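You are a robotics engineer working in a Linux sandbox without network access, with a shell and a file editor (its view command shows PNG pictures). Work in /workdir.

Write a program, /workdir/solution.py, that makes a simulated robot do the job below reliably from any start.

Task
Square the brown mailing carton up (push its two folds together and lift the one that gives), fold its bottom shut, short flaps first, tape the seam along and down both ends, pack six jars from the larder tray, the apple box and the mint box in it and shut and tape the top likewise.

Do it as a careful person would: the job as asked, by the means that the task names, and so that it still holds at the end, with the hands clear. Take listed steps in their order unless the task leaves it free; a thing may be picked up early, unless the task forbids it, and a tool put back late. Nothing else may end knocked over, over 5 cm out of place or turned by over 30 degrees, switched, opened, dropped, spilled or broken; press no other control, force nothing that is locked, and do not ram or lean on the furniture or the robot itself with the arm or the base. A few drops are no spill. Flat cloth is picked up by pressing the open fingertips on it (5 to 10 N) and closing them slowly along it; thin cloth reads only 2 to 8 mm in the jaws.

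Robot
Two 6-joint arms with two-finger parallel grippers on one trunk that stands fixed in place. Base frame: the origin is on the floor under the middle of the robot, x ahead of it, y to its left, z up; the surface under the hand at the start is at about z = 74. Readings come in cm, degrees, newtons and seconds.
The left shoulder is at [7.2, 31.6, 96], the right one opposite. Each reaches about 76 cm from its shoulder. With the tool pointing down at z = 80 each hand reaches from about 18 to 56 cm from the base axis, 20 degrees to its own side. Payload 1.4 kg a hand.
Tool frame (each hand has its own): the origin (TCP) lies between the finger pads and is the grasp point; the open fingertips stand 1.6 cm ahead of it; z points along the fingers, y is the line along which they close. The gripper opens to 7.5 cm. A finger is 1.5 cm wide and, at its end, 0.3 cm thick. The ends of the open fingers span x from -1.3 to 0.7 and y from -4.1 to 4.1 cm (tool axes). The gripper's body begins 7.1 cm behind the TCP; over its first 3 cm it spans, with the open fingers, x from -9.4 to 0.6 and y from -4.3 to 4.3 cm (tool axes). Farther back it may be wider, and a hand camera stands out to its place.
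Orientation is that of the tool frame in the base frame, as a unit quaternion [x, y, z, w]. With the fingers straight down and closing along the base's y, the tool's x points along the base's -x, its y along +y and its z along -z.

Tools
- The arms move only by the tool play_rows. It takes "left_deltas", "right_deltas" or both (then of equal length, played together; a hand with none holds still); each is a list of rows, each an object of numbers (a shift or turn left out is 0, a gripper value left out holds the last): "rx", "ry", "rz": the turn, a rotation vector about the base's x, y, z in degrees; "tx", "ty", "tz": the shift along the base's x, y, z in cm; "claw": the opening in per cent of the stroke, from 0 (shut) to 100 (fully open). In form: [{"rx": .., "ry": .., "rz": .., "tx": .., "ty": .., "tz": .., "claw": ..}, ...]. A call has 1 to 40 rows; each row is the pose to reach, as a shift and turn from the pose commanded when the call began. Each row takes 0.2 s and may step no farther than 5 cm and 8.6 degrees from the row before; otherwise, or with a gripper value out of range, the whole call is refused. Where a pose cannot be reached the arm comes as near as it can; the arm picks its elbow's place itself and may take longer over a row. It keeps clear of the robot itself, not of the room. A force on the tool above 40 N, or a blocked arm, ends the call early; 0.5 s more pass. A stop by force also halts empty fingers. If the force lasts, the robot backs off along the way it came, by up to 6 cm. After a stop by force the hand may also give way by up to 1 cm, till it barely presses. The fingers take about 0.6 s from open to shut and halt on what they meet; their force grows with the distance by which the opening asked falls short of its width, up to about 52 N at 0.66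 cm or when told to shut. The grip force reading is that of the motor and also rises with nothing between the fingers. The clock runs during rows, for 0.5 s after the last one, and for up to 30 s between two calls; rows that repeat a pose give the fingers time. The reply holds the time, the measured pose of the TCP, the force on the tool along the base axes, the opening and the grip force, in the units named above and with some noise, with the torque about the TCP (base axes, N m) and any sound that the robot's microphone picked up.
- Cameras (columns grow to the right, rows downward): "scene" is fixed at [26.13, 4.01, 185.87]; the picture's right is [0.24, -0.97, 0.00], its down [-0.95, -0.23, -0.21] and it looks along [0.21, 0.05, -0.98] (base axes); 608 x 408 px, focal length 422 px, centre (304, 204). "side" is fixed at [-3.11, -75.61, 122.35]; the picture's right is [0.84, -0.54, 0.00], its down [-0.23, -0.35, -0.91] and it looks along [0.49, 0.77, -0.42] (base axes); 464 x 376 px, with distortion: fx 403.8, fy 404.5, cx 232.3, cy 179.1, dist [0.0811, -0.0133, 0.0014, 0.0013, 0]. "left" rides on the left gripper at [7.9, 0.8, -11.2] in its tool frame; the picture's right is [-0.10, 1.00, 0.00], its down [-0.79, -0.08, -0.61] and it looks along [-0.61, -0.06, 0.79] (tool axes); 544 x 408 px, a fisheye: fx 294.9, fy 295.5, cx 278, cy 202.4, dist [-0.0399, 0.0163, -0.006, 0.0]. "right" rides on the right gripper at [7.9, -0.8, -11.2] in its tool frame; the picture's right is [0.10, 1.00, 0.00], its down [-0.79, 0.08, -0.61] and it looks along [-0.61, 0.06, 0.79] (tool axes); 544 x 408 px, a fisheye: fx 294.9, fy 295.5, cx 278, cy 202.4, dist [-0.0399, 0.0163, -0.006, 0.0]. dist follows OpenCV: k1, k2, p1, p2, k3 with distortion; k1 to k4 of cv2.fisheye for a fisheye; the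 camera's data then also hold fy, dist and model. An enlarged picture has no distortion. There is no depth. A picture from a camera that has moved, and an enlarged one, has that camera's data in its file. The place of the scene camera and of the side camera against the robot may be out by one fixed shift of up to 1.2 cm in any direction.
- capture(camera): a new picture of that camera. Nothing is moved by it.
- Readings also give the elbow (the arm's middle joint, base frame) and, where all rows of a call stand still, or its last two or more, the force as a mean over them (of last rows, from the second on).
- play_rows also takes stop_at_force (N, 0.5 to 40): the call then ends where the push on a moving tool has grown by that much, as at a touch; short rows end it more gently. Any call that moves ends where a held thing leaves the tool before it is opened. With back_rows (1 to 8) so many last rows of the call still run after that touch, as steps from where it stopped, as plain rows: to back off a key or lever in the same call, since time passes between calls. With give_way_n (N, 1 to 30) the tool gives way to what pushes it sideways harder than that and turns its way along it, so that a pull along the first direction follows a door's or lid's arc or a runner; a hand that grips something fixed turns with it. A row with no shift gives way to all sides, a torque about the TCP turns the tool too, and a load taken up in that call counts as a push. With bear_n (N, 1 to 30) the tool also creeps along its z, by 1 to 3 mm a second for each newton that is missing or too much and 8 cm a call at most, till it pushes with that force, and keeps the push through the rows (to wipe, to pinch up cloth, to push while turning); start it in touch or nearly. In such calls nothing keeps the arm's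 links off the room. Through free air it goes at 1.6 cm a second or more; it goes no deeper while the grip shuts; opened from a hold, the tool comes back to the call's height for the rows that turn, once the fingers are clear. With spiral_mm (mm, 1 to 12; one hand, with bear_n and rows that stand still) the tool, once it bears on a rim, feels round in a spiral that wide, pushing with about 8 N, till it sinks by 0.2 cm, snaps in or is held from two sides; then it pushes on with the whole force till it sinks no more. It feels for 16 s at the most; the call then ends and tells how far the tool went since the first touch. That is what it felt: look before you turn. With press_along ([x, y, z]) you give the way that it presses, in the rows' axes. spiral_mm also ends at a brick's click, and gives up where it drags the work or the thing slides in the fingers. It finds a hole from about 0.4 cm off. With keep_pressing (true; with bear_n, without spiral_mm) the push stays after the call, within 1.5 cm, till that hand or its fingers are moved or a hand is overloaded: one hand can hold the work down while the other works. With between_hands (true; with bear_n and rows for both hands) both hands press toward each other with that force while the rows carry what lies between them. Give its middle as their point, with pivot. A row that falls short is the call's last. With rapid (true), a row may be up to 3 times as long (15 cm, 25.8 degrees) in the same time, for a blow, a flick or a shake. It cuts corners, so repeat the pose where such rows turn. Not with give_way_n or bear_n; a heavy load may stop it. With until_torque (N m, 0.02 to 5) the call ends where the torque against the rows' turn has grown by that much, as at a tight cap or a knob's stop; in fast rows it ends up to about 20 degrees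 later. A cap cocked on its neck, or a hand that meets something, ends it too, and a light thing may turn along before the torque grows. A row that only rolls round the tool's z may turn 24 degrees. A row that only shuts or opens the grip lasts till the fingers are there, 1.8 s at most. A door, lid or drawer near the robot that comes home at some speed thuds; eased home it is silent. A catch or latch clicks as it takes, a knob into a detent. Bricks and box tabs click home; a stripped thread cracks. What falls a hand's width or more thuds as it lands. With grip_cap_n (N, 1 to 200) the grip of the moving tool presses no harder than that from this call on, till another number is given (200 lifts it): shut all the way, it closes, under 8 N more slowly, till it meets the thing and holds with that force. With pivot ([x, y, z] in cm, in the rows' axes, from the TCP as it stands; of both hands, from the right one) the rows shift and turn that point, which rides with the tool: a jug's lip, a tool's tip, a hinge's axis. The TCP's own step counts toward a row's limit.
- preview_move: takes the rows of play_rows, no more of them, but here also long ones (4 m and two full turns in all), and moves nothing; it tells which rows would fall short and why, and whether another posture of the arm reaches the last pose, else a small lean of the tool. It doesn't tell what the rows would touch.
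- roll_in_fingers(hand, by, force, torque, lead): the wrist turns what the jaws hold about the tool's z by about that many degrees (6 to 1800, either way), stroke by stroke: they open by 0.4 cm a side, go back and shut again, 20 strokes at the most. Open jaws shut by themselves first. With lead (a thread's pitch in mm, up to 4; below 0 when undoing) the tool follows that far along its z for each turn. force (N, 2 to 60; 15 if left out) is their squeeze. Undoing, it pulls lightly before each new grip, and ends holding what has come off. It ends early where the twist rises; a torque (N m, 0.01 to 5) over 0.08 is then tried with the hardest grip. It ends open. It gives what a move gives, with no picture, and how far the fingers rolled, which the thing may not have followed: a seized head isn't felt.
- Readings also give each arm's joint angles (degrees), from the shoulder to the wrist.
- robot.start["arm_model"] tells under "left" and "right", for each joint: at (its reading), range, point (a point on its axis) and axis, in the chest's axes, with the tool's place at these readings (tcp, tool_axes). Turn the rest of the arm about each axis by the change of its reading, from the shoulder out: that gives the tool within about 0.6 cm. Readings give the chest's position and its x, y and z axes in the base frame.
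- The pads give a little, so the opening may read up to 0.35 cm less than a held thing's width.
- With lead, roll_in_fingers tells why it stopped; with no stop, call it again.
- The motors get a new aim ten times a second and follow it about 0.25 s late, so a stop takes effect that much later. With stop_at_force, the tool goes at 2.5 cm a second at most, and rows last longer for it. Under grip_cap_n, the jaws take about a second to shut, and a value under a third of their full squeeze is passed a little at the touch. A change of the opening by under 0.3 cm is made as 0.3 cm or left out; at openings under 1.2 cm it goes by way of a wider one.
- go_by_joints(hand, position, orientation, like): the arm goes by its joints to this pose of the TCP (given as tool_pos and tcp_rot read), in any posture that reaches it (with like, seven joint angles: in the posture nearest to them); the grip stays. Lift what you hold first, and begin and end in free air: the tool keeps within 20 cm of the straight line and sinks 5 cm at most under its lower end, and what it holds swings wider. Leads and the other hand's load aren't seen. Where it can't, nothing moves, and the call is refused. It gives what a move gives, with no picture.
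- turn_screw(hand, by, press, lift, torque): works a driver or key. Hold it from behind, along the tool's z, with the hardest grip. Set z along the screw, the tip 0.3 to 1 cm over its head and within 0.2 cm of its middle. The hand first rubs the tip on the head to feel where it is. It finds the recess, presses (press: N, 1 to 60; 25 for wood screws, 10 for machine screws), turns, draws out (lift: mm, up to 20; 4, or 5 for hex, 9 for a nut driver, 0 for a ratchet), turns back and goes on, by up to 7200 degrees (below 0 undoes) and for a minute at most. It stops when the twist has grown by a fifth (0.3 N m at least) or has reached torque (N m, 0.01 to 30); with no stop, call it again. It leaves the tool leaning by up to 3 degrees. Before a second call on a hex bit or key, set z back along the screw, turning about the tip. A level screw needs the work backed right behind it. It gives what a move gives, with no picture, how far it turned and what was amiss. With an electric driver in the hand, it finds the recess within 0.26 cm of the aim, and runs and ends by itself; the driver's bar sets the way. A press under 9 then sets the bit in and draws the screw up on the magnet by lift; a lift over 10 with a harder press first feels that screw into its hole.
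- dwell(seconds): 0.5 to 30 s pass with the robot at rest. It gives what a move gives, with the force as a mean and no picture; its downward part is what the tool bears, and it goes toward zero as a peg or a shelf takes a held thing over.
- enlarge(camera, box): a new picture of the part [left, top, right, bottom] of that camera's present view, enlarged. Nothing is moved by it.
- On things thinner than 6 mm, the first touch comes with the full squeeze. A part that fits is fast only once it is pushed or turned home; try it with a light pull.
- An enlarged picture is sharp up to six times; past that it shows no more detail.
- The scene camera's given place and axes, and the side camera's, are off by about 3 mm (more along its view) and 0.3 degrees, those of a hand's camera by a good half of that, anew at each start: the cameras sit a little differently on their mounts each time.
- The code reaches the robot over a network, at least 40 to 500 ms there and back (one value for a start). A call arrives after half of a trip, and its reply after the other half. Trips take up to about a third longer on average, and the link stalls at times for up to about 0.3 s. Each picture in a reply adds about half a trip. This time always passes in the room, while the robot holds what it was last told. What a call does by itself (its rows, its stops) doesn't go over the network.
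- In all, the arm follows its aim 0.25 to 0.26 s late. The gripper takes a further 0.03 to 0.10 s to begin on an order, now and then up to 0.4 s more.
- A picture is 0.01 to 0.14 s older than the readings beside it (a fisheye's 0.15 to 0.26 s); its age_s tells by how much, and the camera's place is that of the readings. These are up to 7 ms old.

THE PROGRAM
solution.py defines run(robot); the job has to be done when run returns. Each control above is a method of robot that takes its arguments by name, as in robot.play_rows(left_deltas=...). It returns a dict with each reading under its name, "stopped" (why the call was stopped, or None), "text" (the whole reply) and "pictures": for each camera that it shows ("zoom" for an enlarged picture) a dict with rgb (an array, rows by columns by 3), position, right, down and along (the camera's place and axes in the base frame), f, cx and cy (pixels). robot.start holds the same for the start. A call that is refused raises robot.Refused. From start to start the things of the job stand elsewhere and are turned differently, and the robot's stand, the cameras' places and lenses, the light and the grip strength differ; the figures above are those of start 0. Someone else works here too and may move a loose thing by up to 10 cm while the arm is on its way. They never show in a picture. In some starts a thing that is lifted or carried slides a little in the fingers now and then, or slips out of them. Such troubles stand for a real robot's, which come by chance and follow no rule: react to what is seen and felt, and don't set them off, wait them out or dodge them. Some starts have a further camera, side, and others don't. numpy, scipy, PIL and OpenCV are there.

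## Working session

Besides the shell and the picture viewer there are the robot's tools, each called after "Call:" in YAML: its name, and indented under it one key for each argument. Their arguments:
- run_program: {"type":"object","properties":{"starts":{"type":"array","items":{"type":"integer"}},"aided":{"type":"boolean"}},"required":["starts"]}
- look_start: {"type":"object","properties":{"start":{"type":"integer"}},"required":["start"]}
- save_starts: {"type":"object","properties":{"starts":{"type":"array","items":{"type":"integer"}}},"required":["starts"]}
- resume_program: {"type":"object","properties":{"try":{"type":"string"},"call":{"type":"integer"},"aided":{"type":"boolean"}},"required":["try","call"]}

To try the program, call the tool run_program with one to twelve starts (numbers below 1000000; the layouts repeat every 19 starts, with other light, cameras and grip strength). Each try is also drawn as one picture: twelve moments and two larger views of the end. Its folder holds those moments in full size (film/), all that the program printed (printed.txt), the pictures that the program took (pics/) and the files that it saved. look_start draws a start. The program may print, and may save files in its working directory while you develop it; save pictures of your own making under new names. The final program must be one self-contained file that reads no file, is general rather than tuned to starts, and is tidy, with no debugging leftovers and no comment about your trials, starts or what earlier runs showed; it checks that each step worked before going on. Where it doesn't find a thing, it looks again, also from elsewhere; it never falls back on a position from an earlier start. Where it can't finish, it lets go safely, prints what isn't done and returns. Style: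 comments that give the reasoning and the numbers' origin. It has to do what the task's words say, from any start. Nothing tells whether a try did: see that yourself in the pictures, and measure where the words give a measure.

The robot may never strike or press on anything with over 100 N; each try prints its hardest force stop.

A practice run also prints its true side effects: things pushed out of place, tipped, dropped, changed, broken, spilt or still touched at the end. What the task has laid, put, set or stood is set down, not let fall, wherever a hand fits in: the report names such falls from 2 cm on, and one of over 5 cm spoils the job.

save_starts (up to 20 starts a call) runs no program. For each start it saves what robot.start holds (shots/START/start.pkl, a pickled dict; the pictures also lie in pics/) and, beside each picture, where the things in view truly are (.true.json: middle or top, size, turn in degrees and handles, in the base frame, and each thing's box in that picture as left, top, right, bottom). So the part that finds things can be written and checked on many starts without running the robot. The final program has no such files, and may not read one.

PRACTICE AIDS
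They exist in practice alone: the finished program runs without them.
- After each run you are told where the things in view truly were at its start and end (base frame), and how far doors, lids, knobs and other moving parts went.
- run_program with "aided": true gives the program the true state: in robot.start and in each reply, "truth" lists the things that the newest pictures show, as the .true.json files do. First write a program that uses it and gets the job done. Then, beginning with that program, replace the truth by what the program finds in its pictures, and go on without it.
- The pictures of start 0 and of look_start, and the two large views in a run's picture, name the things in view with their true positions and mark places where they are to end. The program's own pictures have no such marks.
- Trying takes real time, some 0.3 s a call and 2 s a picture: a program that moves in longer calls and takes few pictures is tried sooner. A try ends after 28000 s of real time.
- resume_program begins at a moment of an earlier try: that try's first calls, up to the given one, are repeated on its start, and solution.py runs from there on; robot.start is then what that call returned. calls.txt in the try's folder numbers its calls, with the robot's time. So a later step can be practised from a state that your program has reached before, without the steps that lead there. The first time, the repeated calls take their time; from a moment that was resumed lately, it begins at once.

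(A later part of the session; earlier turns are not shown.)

```bash
cd /workdir; cat src/e_world.py; cat src/c_things.py
```

```text
# ------------------------------------------------------- things and their holds

HOVER = 7.0       # the height over a grip from which a thing is looked at, and to which it is lifted
UPRIGHT, ON_SIDE, ON_FACE, UPSIDE_DOWN = np.eye(3), rot(EY, 90), rot(EX, 90), rot(EX, 180)


def claw_for(gap):
    return 100 * min(gap, STROKE) / STROKE


def top_grip(yaw, lean):
    """The pads on the upper 1.8 cm of a jar or box; the hand leans toward its camera."""
    return tip_at(vec(0, 0, -0.7), down(yaw, -lean), vec(-0.3, 0, 0.5))


class Thing:
    """A loose thing. Its kind has a shape (balls), a weight (N) that acts at its middle, and its rests, the proper one first.

    home is where it was first taken from; a fallen one may lie in any rest.
    """
    squeeze, lift = 200, HOVER

    def __init__(self, name, pose=None):
        self.name, self.pose, self.home, self.fallen = name, pose, None, False

    @property
    def centre(self):
        return self.pose(self.middle)

    @property
    def rest(self):
        return max(self.rests, key=lambda r: r.pose.R[2] @ self.pose.R[2])

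    def shape(self, pose=None):
        return placed(pose or self.pose, self.balls)

    def distance(self, balls):
        return Balls(self.shape()).distance(balls)

    def carried(self, grip):
        """The room that it needs in the tool's frame."""
        return self.shape(grip.inv())

    def grips(self):
        """By its top while it stands; else across its middle, at a slant that lets the hand stand it up."""
        if self.rest is self.rests[0]:
            return [top_grip(yaw, -lean) for lean in range(0, 71, 10) for yaw in self.yaws]
        return [tip_at(self.middle, down(yaw, s * lean), vec(-0.3, 0, 0.7))
                for lean in (40, 55, 30, 70, 90, 110, 125, 145, 170) for s in (1, -1) for yaw in self.yaws]


class Jar(Thing):
    weight, middle, tall, yaws = 1.5, vec(0, 0, -JAR_HEIGHT / 2), JAR_HEIGHT, range(0, 360, 30)
    balls = np.vstack([ring(vec(0, 0, z), JAR_RADIUS - 0.8, 8, 0.8) for z in (-0.8, -5.8)] + [chain((0, 0, -2.5), (0, 0, -4.1), JAR_RADIUS)])
    whole = [(0.7, ("gold", "red", "label"), JAR_SOLIDS), (0.3, ("gold",), LID_SOLIDS)]
    rests = [Rest(UPRIGHT, middle, JAR_HEIGHT / 2, [(1, ("gold",), LID_SOLIDS)], (0, 0, 0), 2.1, 0, 0.4),
             Rest(ON_SIDE, middle, JAR_RADIUS, whole, middle, 2.1, 360, 0.3),
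             Rest(UPSIDE_DOWN, middle, JAR_HEIGHT / 2, whole, middle, 2.1, 0, 0.3)]

    def jaws(self, grip):
        """Its width between the fingers in this grip."""
        return 2 * JAR_RADIUS


class Box(Thing):
    weight, middle, tall, yaws = 0.5, vec(0, 0, -BOX[2] / 2), BOX[2], range(0, 360, 90)
    balls = np.column_stack([brick(BOX * (-0.5, -0.5, -1) + 0.7, BOX * (0.5, 0.5, 0) - 0.7), np.full(27, 0.85)])
    squeeze = 12      # light card is spoilt by a hard grip

    def __init__(self, name, colour):
        Thing.__init__(self, name)
        whole = [(1, (colour, "label"), BOX_SOLIDS)]
        # The label sits nearer to the top, which tells the ends of a lying box apart.
        self.rests = [Rest(UPRIGHT, self.middle, BOX[2] / 2, whole, (0, 0, 0), 1.5, 180, 0.28),
                      Rest(ON_FACE, self.middle, BOX[1] / 2, whole + [(-0.1, (colour,), LABEL_SOLIDS)], self.middle, 1.5, 360, 0.3),
                      Rest(ON_SIDE, self.middle, BOX[0] / 2, whole, self.middle, 1.5, 180, 0.3)]

    def jaws(self, grip):
        return BOX[0] if abs(grip.R[0, 1]) > 0.7 else BOX[1]


class Gun(Thing):
    weight, middle, lift = 3.7, vec(4, 1.5, 0), 14      # lifted high, as its nose may droop in the fingers
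    balls = np.vstack([ring(HUB + z * EZ, 4.0, 14, 1.35) for z in (-1.5, 1.3)] + [
        chain((-12, 0, 0), (0, 0, 0), 1.3), chain(ROLLER - 1.7 * EZ, ROLLER + 1.7 * EZ, ROLLER_RADIUS),
        chain((15.5, 0, -2), (15.5, 0, 2), 0.9), chain((16, -3, -2.2), (1, -2, -2.2), 0.7),
        chain((15.5, 0, -2.2), (9, 2, -2.2), 0.7), chain((-0.6, 0, -2.2), (-0.6, 3.4, -2.2), 0.7)])
    rests = [Rest(UPRIGHT, middle, GUN_Z, [(1, ("red",), GUN_SOLIDS)], HUB + 2.5 * EZ, 3.3, 360, 0.42)]

    def jaws(self, grip):
        return 2.2

    def carried(self, grip):
        """That includes 30 degrees of droop."""
        return placed(grip.inv(), np.vstack([self.balls, self.shape(Pose().turned(EY, 30, grip.p))[::2]]))

    def grips(self):
        """Where it lies at first, it can only be reached with the camera toward the handle's end."""
        return [Pose((-3.4, 0, z), rot(EX, roll) @ down(0, lean)) for roll in (0, 20, -20) for z in (-0.7, 0.2)
                for lean in (25, 12, 38, 50)] + [TAPE_GRIP]


# The carton's frame lies under its middle, z toward the flaps that are worked on, x toward the left arm.
# The flaps are named by the way they face; FIRST and SECOND are the long ones in the order of folding.
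NEAR, FAR, FIRST, SECOND = range(4)
FACING = (EX, -EX, -EY, EY)
HALF_LONG, HALF_WIDE, HINGE_TO_EDGE = (LONG + CARD) / 2, (WIDE + CARD) / 2, 7.6
# Height of the long flaps' hinges with the carton on its open flaps, and on its shut bottom; the short ones' lie 0.4 lower.
ON_FLAPS, ON_BOTTOM, FLOOR = 17.2, 9.8, 0.75


def flap_frame(flap, height, angle):
    """At the middle of a flap's hinge: x out of its outer face, z toward its free edge. Upright is 0 degrees, shut 90."""
    out, short = FACING[flap], flap in (NEAR, FAR)
    along = np.cross(EZ, out)
    hinge = out * (HALF_LONG if short else HALF_WIDE) + (height - 0.4 * short) * EZ
    return Pose(hinge, np.column_stack([out, along, EZ])).turned(along, -angle)


def on_flap(flap, height, angle, radius, shift=0.0):
    return flap_frame(flap, height, angle)(CARD / 2, 0, radius) + shift


class Carton:
    """The opened carton; skew is the angle by which its walls are out of square."""

    def __init__(self, pose, height, angles=(0, 0, 0, 0), skew=0.0, taped=False):
        self.pose, self.height, self.angles, self.skew, self.taped = pose, height, list(angles), skew, taped

    @property
    def lying(self):
        return self.pose.R[2, 2] < 0.5

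    @property
    def middle(self):
        return self.pose(0, 0, self.height - DEEP / 2)

    def changed(self, pose=None, skew=None, flap=None, angle=None):
        angles = [angle if k == flap else a for k, a in enumerate(self.angles)]
        return Carton(pose or self.pose, self.height, angles, self.skew if skew is None else skew, self.taped)

    def released(self):
        """With neither hand nor tape on them, flaps spring back to some 55 degrees; a long one keeps the short ones down."""
        angles = [a if k < FIRST and self.angles[FIRST] > 30 else min(a, 55) for k, a in enumerate(self.angles)]
        return Carton(self.pose, self.height, angles, self.skew)

    def panels(self):
        """The four walls and the four flaps, each as its frame (see flap_frame), half width and length."""
        sin, cos = level(self.skew)[1::-1]
        along, across = WIDE / 2 * sin, WIDE / 2 * (1 - cos)
        sheared = [Pose(across * EY).turned(EZ, self.skew, LONG / 2 * FACING[k] + across * EY) for k in (NEAR, FAR)]
        sheared += [Pose((along, 2 * across, 0)), Pose((-along, 0, 0))]
        walls = [(k, 180, ((WIDE, LONG)[k >= FIRST] + CARD * cos) / 2, self.height - 0.4 * (k < FIRST)) for k in range(4)]
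        flaps = [(k, a, (7.2, LONG / 2)[k >= FIRST], HINGE_TO_EDGE) for k, a in enumerate(self.angles)]
        return [(self.pose @ sheared[k] @ flap_frame(k, self.height, a), half, length) for k, a, half, length in walls + flaps]

    def distance(self, balls):
        return min(Block(frame @ Pose((0, 0, length / 2)), (CARD, 2 * half, length)).distance(balls) for frame, half, length in self.panels())


# Squaring, in the flat carton's frame. The lower long wall stays on the bench; the short wall to its right swings up.
LEFT_STOP, RIGHT_LIFT = vec(-0.3, -0.3, 1.6), vec(-0.3, -STROKE / 2, 1.6)
SWING_Y = FLAT_LONG / 2 - LONG
FLAT = 2        # degrees at which the short walls of the flat carton stand


def drag(side):
    """Shut fingertips on top of the flat carton; leaning, they reach further."""
    return tip_at(vec(-2, 11 * hand_sign(side), 1.0), down(0, 20, -30 * hand_sign(side)))


def left_stop(apart=0.0, rise=0.0):
    """The shut left fingers stand on the bench at the left fold, leaning out so that the wall can rise past them."""
    return tip_at(vec(-2, FLAT_LONG / 2 + apart, 0.33 + rise), rot(EX, -30) @ down(), LEFT_STOP)


def right_lift(angle, apart=0.0, rise=0.0):
    """The outer right finger's inner face on the right fold, with the short wall raised to this angle."""
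    fold = vec(-2, SWING_Y, 0.23 + rise) + rot(EX, -angle) @ vec(0, -WIDE, 0) - apart * EY
    return tip_at(fold, rot(EX, 14 + angle / 6) @ down(), RIGHT_LIFT)


def right_straddle(angle, lean=12, drop=1.45):
    """The right hand astride the upper right corner: one finger beside the short wall, the other on top of the carton."""
    a = math.radians(angle)
    corner = vec(-2, SWING_Y - WIDE * math.cos(a), 0.7 + WIDE * math.sin(a))
    point = corner + vec(0, drop / math.tan(a) - CARD / math.sin(a), -drop)
    return tip_at(point, rot(EY, -22) @ rot(EX, lean) @ down(), RIGHT_LIFT)


def tube(flat, angle):
    """The carton that lay flat there, its bottom flaps toward the robot, with its short walls raised to this angle."""
    middle = vec(FLAT_WIDE / 2, SWING_Y + LONG / 2 - WIDE / 2 * math.cos(math.radians(angle)), WIDE / 2 + CARD)
    return Carton(flat @ Pose(middle, np.column_stack([EY, -EZ, -EX])), ON_FLAPS, skew=angle - 90)


SLANTS = (42, 36, 48, 30, 54)


def flap_hold(height, slant, bend):
    """The left hand on the upper long flap. It comes in at a slant and bends the flap out, as a level wrist is out of reach."""
    hold = Pose((0.5, -HALF_WIDE, height + 5.9), tool_axes(rot(EY, slant) @ -EZ, EX))
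    return hold.turned(EX, bend, vec(0, -HALF_WIDE, height))


def raising(carton, goal, slant):
    """The left hand's way from the carton as it lies or stands to where it is to stand; the carton keeps 2 cm above the bench."""
    tall, start = carton.height + HINGE_TO_EDGE, carton.pose
    middle, hull = vec(0, 0, tall / 2), brick((-11, -7.85, 0), (11, 7.85, tall))
    turn, path = wrap(heading(goal.R[:, 0]) - heading(start.R[:, 0])), []
    for t in np.linspace(0, 1, 13):
        R = rot(EZ, t * turn) @ start.R @ rot(EX, 90 * t * carton.lying)
        pose = tip_at((1 - t) * start(middle) + t * goal(middle), R, middle)
        pose = pose.shifted((TABLE + 2 * min(1, 8 * t) - pose(hull)[:, 2].min()) * EZ)
        path.append(pose @ flap_hold(carton.height, slant, (18 - 8 * t) * carton.lying))
    return path


# Folding, in the carton's frame. The empty carton weighs 1 N and a flap resists with 3 to 4 N, so every
# push on a flap has to point mostly downward, or the carton slides or tips.
TIP_EDGE = vec(0.3, 0, 1.6)
FORK_X = {FIRST: 8.2, SECOND: 6.5}


def short_fold(flap, height, angle):
    """The nearly level backs of the shut right fingers on a short flap's edge; late in the fold, their tips on its face."""
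    R = rot(EX, -14 if flap == FAR else -8) @ down(heading(-FACING[flap]), -30)
    up_the_back = np.interp(angle, [0, 45, 65, 75], [3, 2.4, 2, 0])
    point = on_flap(flap, height, angle, np.interp(angle, [65, 75], [HINGE_TO_EDGE, 5.6]), -0.5 * EY)
    return tip_at(point, R, vec(-0.5, 0, 1.6) + up_the_back * vec(-0.69, 0, -0.72))


def bar(height, rise):
    """The right hand laid on its back: fingertips and heel, 11 cm apart, hold both short flaps down."""
    return tip_at(vec(5.8, 2.8, height - 0.22 + rise), rot(EX, -2 * max(rise - 2, 0)) @ down(180, -35), vec(-0.5, 0, 1.6))


def fork(flap, height, angle, wider=0.0):
    """The left hand astride a long flap, and its opening. The outer pad bears on the edge, where it does not slip,
    and the inner fingertip keeps it there; then the hand stands up and opens, so that both tips end on the lid."""
    out = FACING[flap]
    axis = np.cross(out, EZ)
    if flap == FIRST:
        gap = np.interp(angle, [0, 10, 20, 30, 40, 52, 62, 72, 82, 90], [3.1, 2.25, 1.65, 1.2, 0.8, 0.8, 1.7, 2.6, 3.1, 3.3])
    else:
        gap = np.interp(angle, [0, 20, 40, 52, 62, 72, 90], [3.6, 2.6, 2.0, 2.0, 3.4, 4.8, 4.8])
    roll = np.interp(angle, [0, 52, 62, 72, 82, 90], [50, 50, 44, 22, 8, 0])
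    R = rot(axis, roll) @ down(180, 58)
    depth = np.interp(angle, [0, 40, 60, 80], [1.8, 1.6, 1.6, 1.9])
    point = on_flap(flap, height, angle, HINGE_TO_EDGE, FORK_X[flap] * EX) - depth * rot(axis, max(angle, roll)) @ EZ
    return tip_at(point, R, vec(0.5, np.sign(out @ R[:, 1]) * (gap + wider) / 2, 1.6)), gap + wider


def pin(height):
    """The shut right fingers on the first long flap."""
    return tip_at(on_flap(FIRST, height, 90, 5.8, -2 * EX), down(-90, 18), TIP_EDGE)


def corner_holds(height):
    """The left fingers on the lid's near corner. The hand leans far out, so that the forearm passes beside the gun's handle;
    the fingers stay side by side, since the edge of one that lies flat on the lid digs into it."""
    return [tip_at(vec(9.3, -6.3, height + 0.25), rot(level(90 + toward), -lean) @ down(toward + roll), TIP_EDGE)
            for lean, toward, roll in ((55, 140, 30), (60, 140, 15), (64, 130, 15))]


# Only with the camera over the roll can the arm reach all the poses of taping.
TAPE_GRIP = Pose((-1.6, 0, -0.7), down(180))
# The roller's way round the near corner (x, height over the lid, the gun's pitch), clear of the corner itself.
ROUND_CORNER = ((10.3, 1.5, 38), (12.2, 1.5, 44), (13.1, 0.6, 48), (13.1, -1.3, 50))


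def gun_at(height, x, z, pitch, y=0.0):
    """The gun in the carton's frame, by its roller's place over the lid; at no pitch it hangs straight down."""
    R = rot(EY, pitch) @ np.column_stack([-EZ, -EX, EY])
    return tip_at(vec(x, y, height + 0.25 + z), R, ROLLER)


# Where the standing carton's end walls are pinched to lay it down: level with its weight, and 4 cm beside it.
PINCH = vec(0, 4, 10.8)
PINCH_TIPS = dict(left=vec(-0.5, 0, 1.6), right=vec(0.6, 0, 1.6))
PINCH_LYING = PINCH[1] + HALF_WIDE + CARD / 2       # its height when the carton lies
PINCH_CLEAR = 17.5                                  # and when the carton's farthest corner swings 1.5 cm over the bench
BEFORE_PINCH = Pose(-EY)                            # where it stands beforehand, seen from the spot where it is laid down


def lid_drag(side):
    """Shut fingertips near opposite corners of the taped carton, where they have the most leverage to turn it."""
    s = hand_sign(side)
    return tip_at(vec(9 * s, -5.5 * s, ON_FLAPS + 0.25), down(-130 - 15 * s, 36))


def pinch(side, axis, apart=0.0):
    """One corner of a shut hand's tips on an end wall, so that the carton can swing round the axis frame's x."""
    R = down(160, 60) @ rot(EZ, -90) if side == "left" else down(-40, 55) @ rot(EZ, 65)
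    return axis @ tip_at((HALF_LONG + CARD / 2 + apart) * hand_sign(side) * EX, R, PINCH_TIPS[side])


def beside_pinch(side, axis):
    pose = pinch(side, axis, 2)
    return pose.shifted(3 * EZ - 5 * pose.R[:, 2])


def laid_down(spot):
    """The taped carton as it lies with its pinched places over this spot, its open flaps toward the robot."""
    return Carton(spot @ Pose((0, PINCH[2] - ON_BOTTOM - HINGE_TO_EDGE, HALF_WIDE + CARD / 2), np.column_stack([EX, -EZ, EY])), ON_BOTTOM)


# Places in the carton for six jars and then the boxes: x, y, the hand's heading, its lean toward the camera, and the offset
# at which it comes down. They are the outcome of a numerical search for the widest gap, 0.9 cm, that hand and load keep
# on their way down from the flaps and from what is packed before.
Slot = collections.namedtuple("Slot", "x y yaw lean dx dy")
SLOTS = [Slot(*s) for s in (
    (4.3, 4.7, 279, 2, -0.8, -1.2), (7.9, 0.3, 169, 3, -0.6, -0.7), (4.3, -4.4, 133, 10, -1.5, 0.7), (0.9, -0.1, 186, 0, -1.5, 0),
    (-2.0, -4.7, 90, 3, -2.9, 0.9), (-1.5, 4.7, 274, 3, -2.9, -0.9), (-7.7, -2.6, 363, 23, 0.5, 2.0), (-7.2, 4.0, 309, 5, 0.2, -0.6))]


def slot_pose(slot, tall):
    return Pose((slot.x, slot.y, FLOOR + tall), rot(EZ, slot.yaw))


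# Jars and boxes have their origin in the middle of their top; the gun has it at the front of its handle, x toward the roller.
JAR_RADIUS, JAR_HEIGHT, LID_HEIGHT, TRAY_FLOOR = 2.5, 6.6, 1.3, 0.4
BOX = vec(5.6, 3.4, 7.2)
GUN_Z, HUB, ROLLER, ROLLER_RADIUS = 2.9, vec(5.9, 2.5, 0), vec(16.45, -3.4, 0), 1.2


def drum(middle, radius, low, high):
    a = np.linspace(0, 2 * np.pi, 28, endpoint=False)
    return np.vstack([np.column_stack([radius * np.cos(a), radius * np.sin(a), np.full_like(a, z)]) for z in (low, high)]) + middle


def brick(low, high):
    return np.array(list(itertools.product(*(np.linspace(a, b, 3) for a, b in zip(low, high)))))


LID_SOLIDS = [drum((0, 0, 0), JAR_RADIUS - 0.1, -LID_HEIGHT, 0)]
JAR_SOLIDS = [drum((0, 0, 0), JAR_RADIUS - 0.1, -JAR_HEIGHT + 0.2, 0)]
BOX_SOLIDS = [brick(BOX * (-0.5, -0.5, -1), BOX * (0.5, 0.5, 0))]
LABEL_SOLIDS = [brick((-2.3, -1.7, -4.5), (2.3, 1.7, -1.6))]
HANDLE = np.vstack([brick((-13, -1.1, -0.8), (0, 1.1, 0.8)), brick((-13, -0.6, -1.3), (0, 0.6, 1.3))])
GUN_SOLIDS = [drum(HUB, 3.75, 2.4, 2.5), HANDLE]


def tints(view):
    """Red over green and green over blue, as logarithms and counted from the colour that the bench has in this camera."""
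    c = blur(log_colours(view.rgb), 0.7)
    return c[..., 0] - c[..., 1] - view.wood[0], c[..., 1] - c[..., 2] - view.wood[1]


def wood_tint(colours):
    c = log_colours(colours).reshape(-1, 3)
    return np.median(c[:, :2] - c[:, 1:], axis=0)


def likeness(view, colour):
    """From 0 to 1. Against the wood, grey reads (-0.2, -0.35), green (-0.5, 0.1), lids and tape (0.2, 0.45),
    and red (0.7, -0.25), or as little as (0.15, -0.3) where it mirrors the lamp."""
    a, b = tints(view)
    margins = {"red": (1.5 * (a - b - 0.35), 1.5 * (a + 0.03)), "green": (1.5 * (-0.25 - a), b + 0.22),
               "gold": (1.3 * (b - 0.2), 0.3 - a + b)}[colour]
    return np.clip(0.5 + 2.5 * np.minimum(*margins), 0, 1)


def colour_image(view, colours, near):
    """The likeness to any of these colours; with "label" among them, gaps as wide as a label (3.3 cm) are filled in."""
    image = np.max([likeness(view, c) for c in colours if c != "label"], axis=0)
    if "label" in colours:
        image = cv2.morphologyEx(image, cv2.MORPH_CLOSE, disc(min(1.9 * cm_in_pixels(view, near), 40)))
    return image


def silhouette(view, balls, grow=0.0):
    """The pixels that these balls cover."""
    mask = np.zeros(view.rgb.shape[:2], np.uint8)
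    for ball in balls:
        if (ball[:3] - view.pose.p) @ view.pose.R[:, 2] > 1:
            middle = np.clip(view.pixel(ball[:3]), -4000, 4000).round().astype(int)
            cv2.circle(mask, tuple(map(int, middle)), int((ball[3] + grow) * cm_in_pixels(view, ball[:3])), 1, -1)
    return mask > 0


def outline(view, points, n=48):
    """Evenly spread pixels on the outline of a convex solid, with the outward directions."""
    hull = cv2.convexHull(view.pixel(points).astype(np.float32))[:, 0]
    edges = np.roll(hull, -1, 0) - hull
    lengths = np.linalg.norm(edges, axis=1) + 1e-6
    ends = np.cumsum(lengths)
    along = (np.arange(n) + 0.5) / n * ends[-1]
    k = np.searchsorted(ends, along)
    way = edges[k] / lengths[k, None]
    return hull[k] + way * (along - ends[k] + lengths[k])[:, None], way[:, ::-1] * (1, -1)


def cm_in_pixels(view, point):
    return view.f[0] / ((point - view.pose.p) @ view.pose.R[:, 2] if not view.model else np.linalg.norm(point - view.pose.p))


def outline_score(view, image, solids, pose, reach):
    """How much more of a colour lies just inside than just outside the solids' outlines (1 at best).
    What is out of the picture counts only a little against it."""
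    px, out = (np.vstack(v) for v in zip(*(outline(view, pose(solid)) for solid in solids)))
    steps = reach * cm_in_pixels(view, pose.p) * vec(-1, -0.6, -0.25, 0.25, 0.6, 1)
    at = px + steps[:, None, None] * out
    values = ndimage.map_coordinates(image, [at[..., 1], at[..., 0]], order=1, cval=np.nan)
    found = values[:3].mean(0) - values[3:].mean(0)
    return np.nansum(found) / (0.3 * len(found) + 0.7 * np.isfinite(found).sum())


def nudged(pose, v):
    """The pose moved over the bench by v[:2] and turned by v[2] tenths of a radian."""
    return pose.shifted(vec(v[0], v[1], 0)).turned(EZ, 5.73 * v[2]) if len(v) > 2 else pose.shifted(vec(*v, 0))


def climb(score, pose, step, freedoms=3):
    """The best pose near this one, and its score."""
    first = np.vstack([np.zeros(freedoms), step * np.eye(freedoms)])
    best = optimize.minimize(lambda v: -score(nudged(pose, v)), first[0], method="Nelder-Mead",
                             options=dict(initial_simplex=first, xatol=0.04 * step, fatol=1e-3))
    return nudged(pose, best.x), -best.fun


def blobs(view, image, z, middle, half, radius):
    """Places at a height where a colour fills a disc of this radius, the fullest first."""
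    res = 0.25
    pts = grid(Pose((*middle[:2], z)), (-half, half), (-half, half), res)
    ahead = (pts - view.pose.p) @ view.pose.R[:, 2] > 1
    flat = pick(image, view.pixel(pts)) * ahead
    kernel = disc(radius / res).astype(np.float32)
    filled = blur(cv2.filter2D(flat, -1, kernel / kernel.sum()), 3)
    found = []
    while filled.max() > 0.45 and len(found) < 24:
        k = np.unravel_index(filled.argmax(), filled.shape)
        found.append(pts[k])
        filled[np.linalg.norm(pts - pts[k], axis=-1) < max(2 * radius, 3.5)] = 0
    return found


class Rest:
    """One way in which a thing can rest, by its axes and the height of its middle, and what it then looks like.

    parts are (weight, colours, solids); the first one's colours fill a disc of the given radius round the point blob.
    It looks the same after a turn by period degrees (0 if it is round), and is believed from the score least on.
    """

    def __init__(self, R, middle, height, parts, blob, radius, period, least):
        self.pose, self.middle, self.parts, self.blob = tip_at(height * EZ, R, middle), middle, parts, vec(*blob)
        self.radius, self.period, self.least = radius, period, least

    def guesses(self, point, eye):
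        if not self.period:
            return [tip_at(point, self.pose.R, self.blob)]
        # A blob may also be of a side, which shows nearer to the camera.
        away = unit(vec(*(point - eye)[:2], 0)) * self.pose(self.blob)[2]
        return [tip_at(point + d * away, rot(EZ, yaw) @ self.pose.R, self.blob) for d in (0, 0.2, 0.4) for yaw in range(0, self.period, 8)]

    def sightings(self, view, near, half, floor=TABLE, others=(), last=()):
        """(score, pose) wherever a view shows such a thing within half cm of a place, other things aside; the best first.
        At a pose where it was last seen, less of it has to show."""
        shown = ~silhouette(view, np.vstack([np.zeros((0, 4))] + [t.shape() for t in others]), 0.4)
        images = [colour_image(view, colours, near) * shown for _, colours, _ in self.parts]

        def score(reach, pose):
            return sum(w * outline_score(view, image, solids, pose, reach) for (w, _, solids), image in zip(self.parts, images))

        wide, fine, freedoms = functools.partial(score, 1.0), functools.partial(score, 0.35), 3 if self.period else 2
        guesses = [g for point in blobs(view, images[0], floor + self.pose(self.blob)[2], near, half, self.radius)
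                   for g in sorted(self.guesses(point, view.pose.p), key=wide)[-3:]]
        fits, kept = [climb(fine, climb(wide, g, 0.7, freedoms)[0], 0.25, freedoms)[::-1] for g in [*guesses, *last]], []
        for found, pose in sorted(fits, key=lambda f: -f[0]):
            least = self.least * (0.7 if any(change(pose, p) < 2 for p in last) else 1)
            if found > least and all(np.linalg.norm(pose(self.middle) - p(self.middle)) > 3 for _, p in kept):
                kept.append((found, pose))
        return kept


def gun_sits_right(view, gun):
    """Whether the dark ring round the held gun's hub shows where it should; half a centimetre there is one at the roller."""
    dark = np.minimum(cv2.morphologyEx(blur(log_colours(view.rgb.max(-1)), 1.0), cv2.MORPH_BLACKHAT, disc(7)), 0.8)
    circle, shift = ring(vec(5.8, 2.75, 2.17), 3.85, 72, 0)[:, :3], np.zeros(3)
    for half, pitch, soft in ((1.2, 0.15, 4), (0.2, 0.04, 1)):
        shifts = shift + lattice(-half * np.ones(3), half * np.ones(3), pitch)[:, :3]
        scores = pick(blur(dark, soft), view.pixel(gun(circle + shifts[:, None]))).mean(1)
        shift = shifts[scores.argmax()]
    Bench.note(None, "hub", shift, float(scores.max()))
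    return scores.max() > 0.28 and np.linalg.norm(shift) < 0.5


def find_bench_edges(bench):
    """The x of the bench's front edge and the y of its right end: the floor is greyer than the wood."""
    wood = tints(bench)[1] > -0.14
    edges = []
    for axis, band in ((0, np.abs(bench.points[..., 1]) < 45), (1, np.abs(bench.points[..., 0] - 55) < 14)):
        votes = np.where(band & bench.seen, np.where(wood, 1.0, -1.0), 0.0).sum(1 - axis)
        edges.append(np.take(bench.points, np.argmax(np.cumsum(votes)), axis)[0, axis])
    return edges
```

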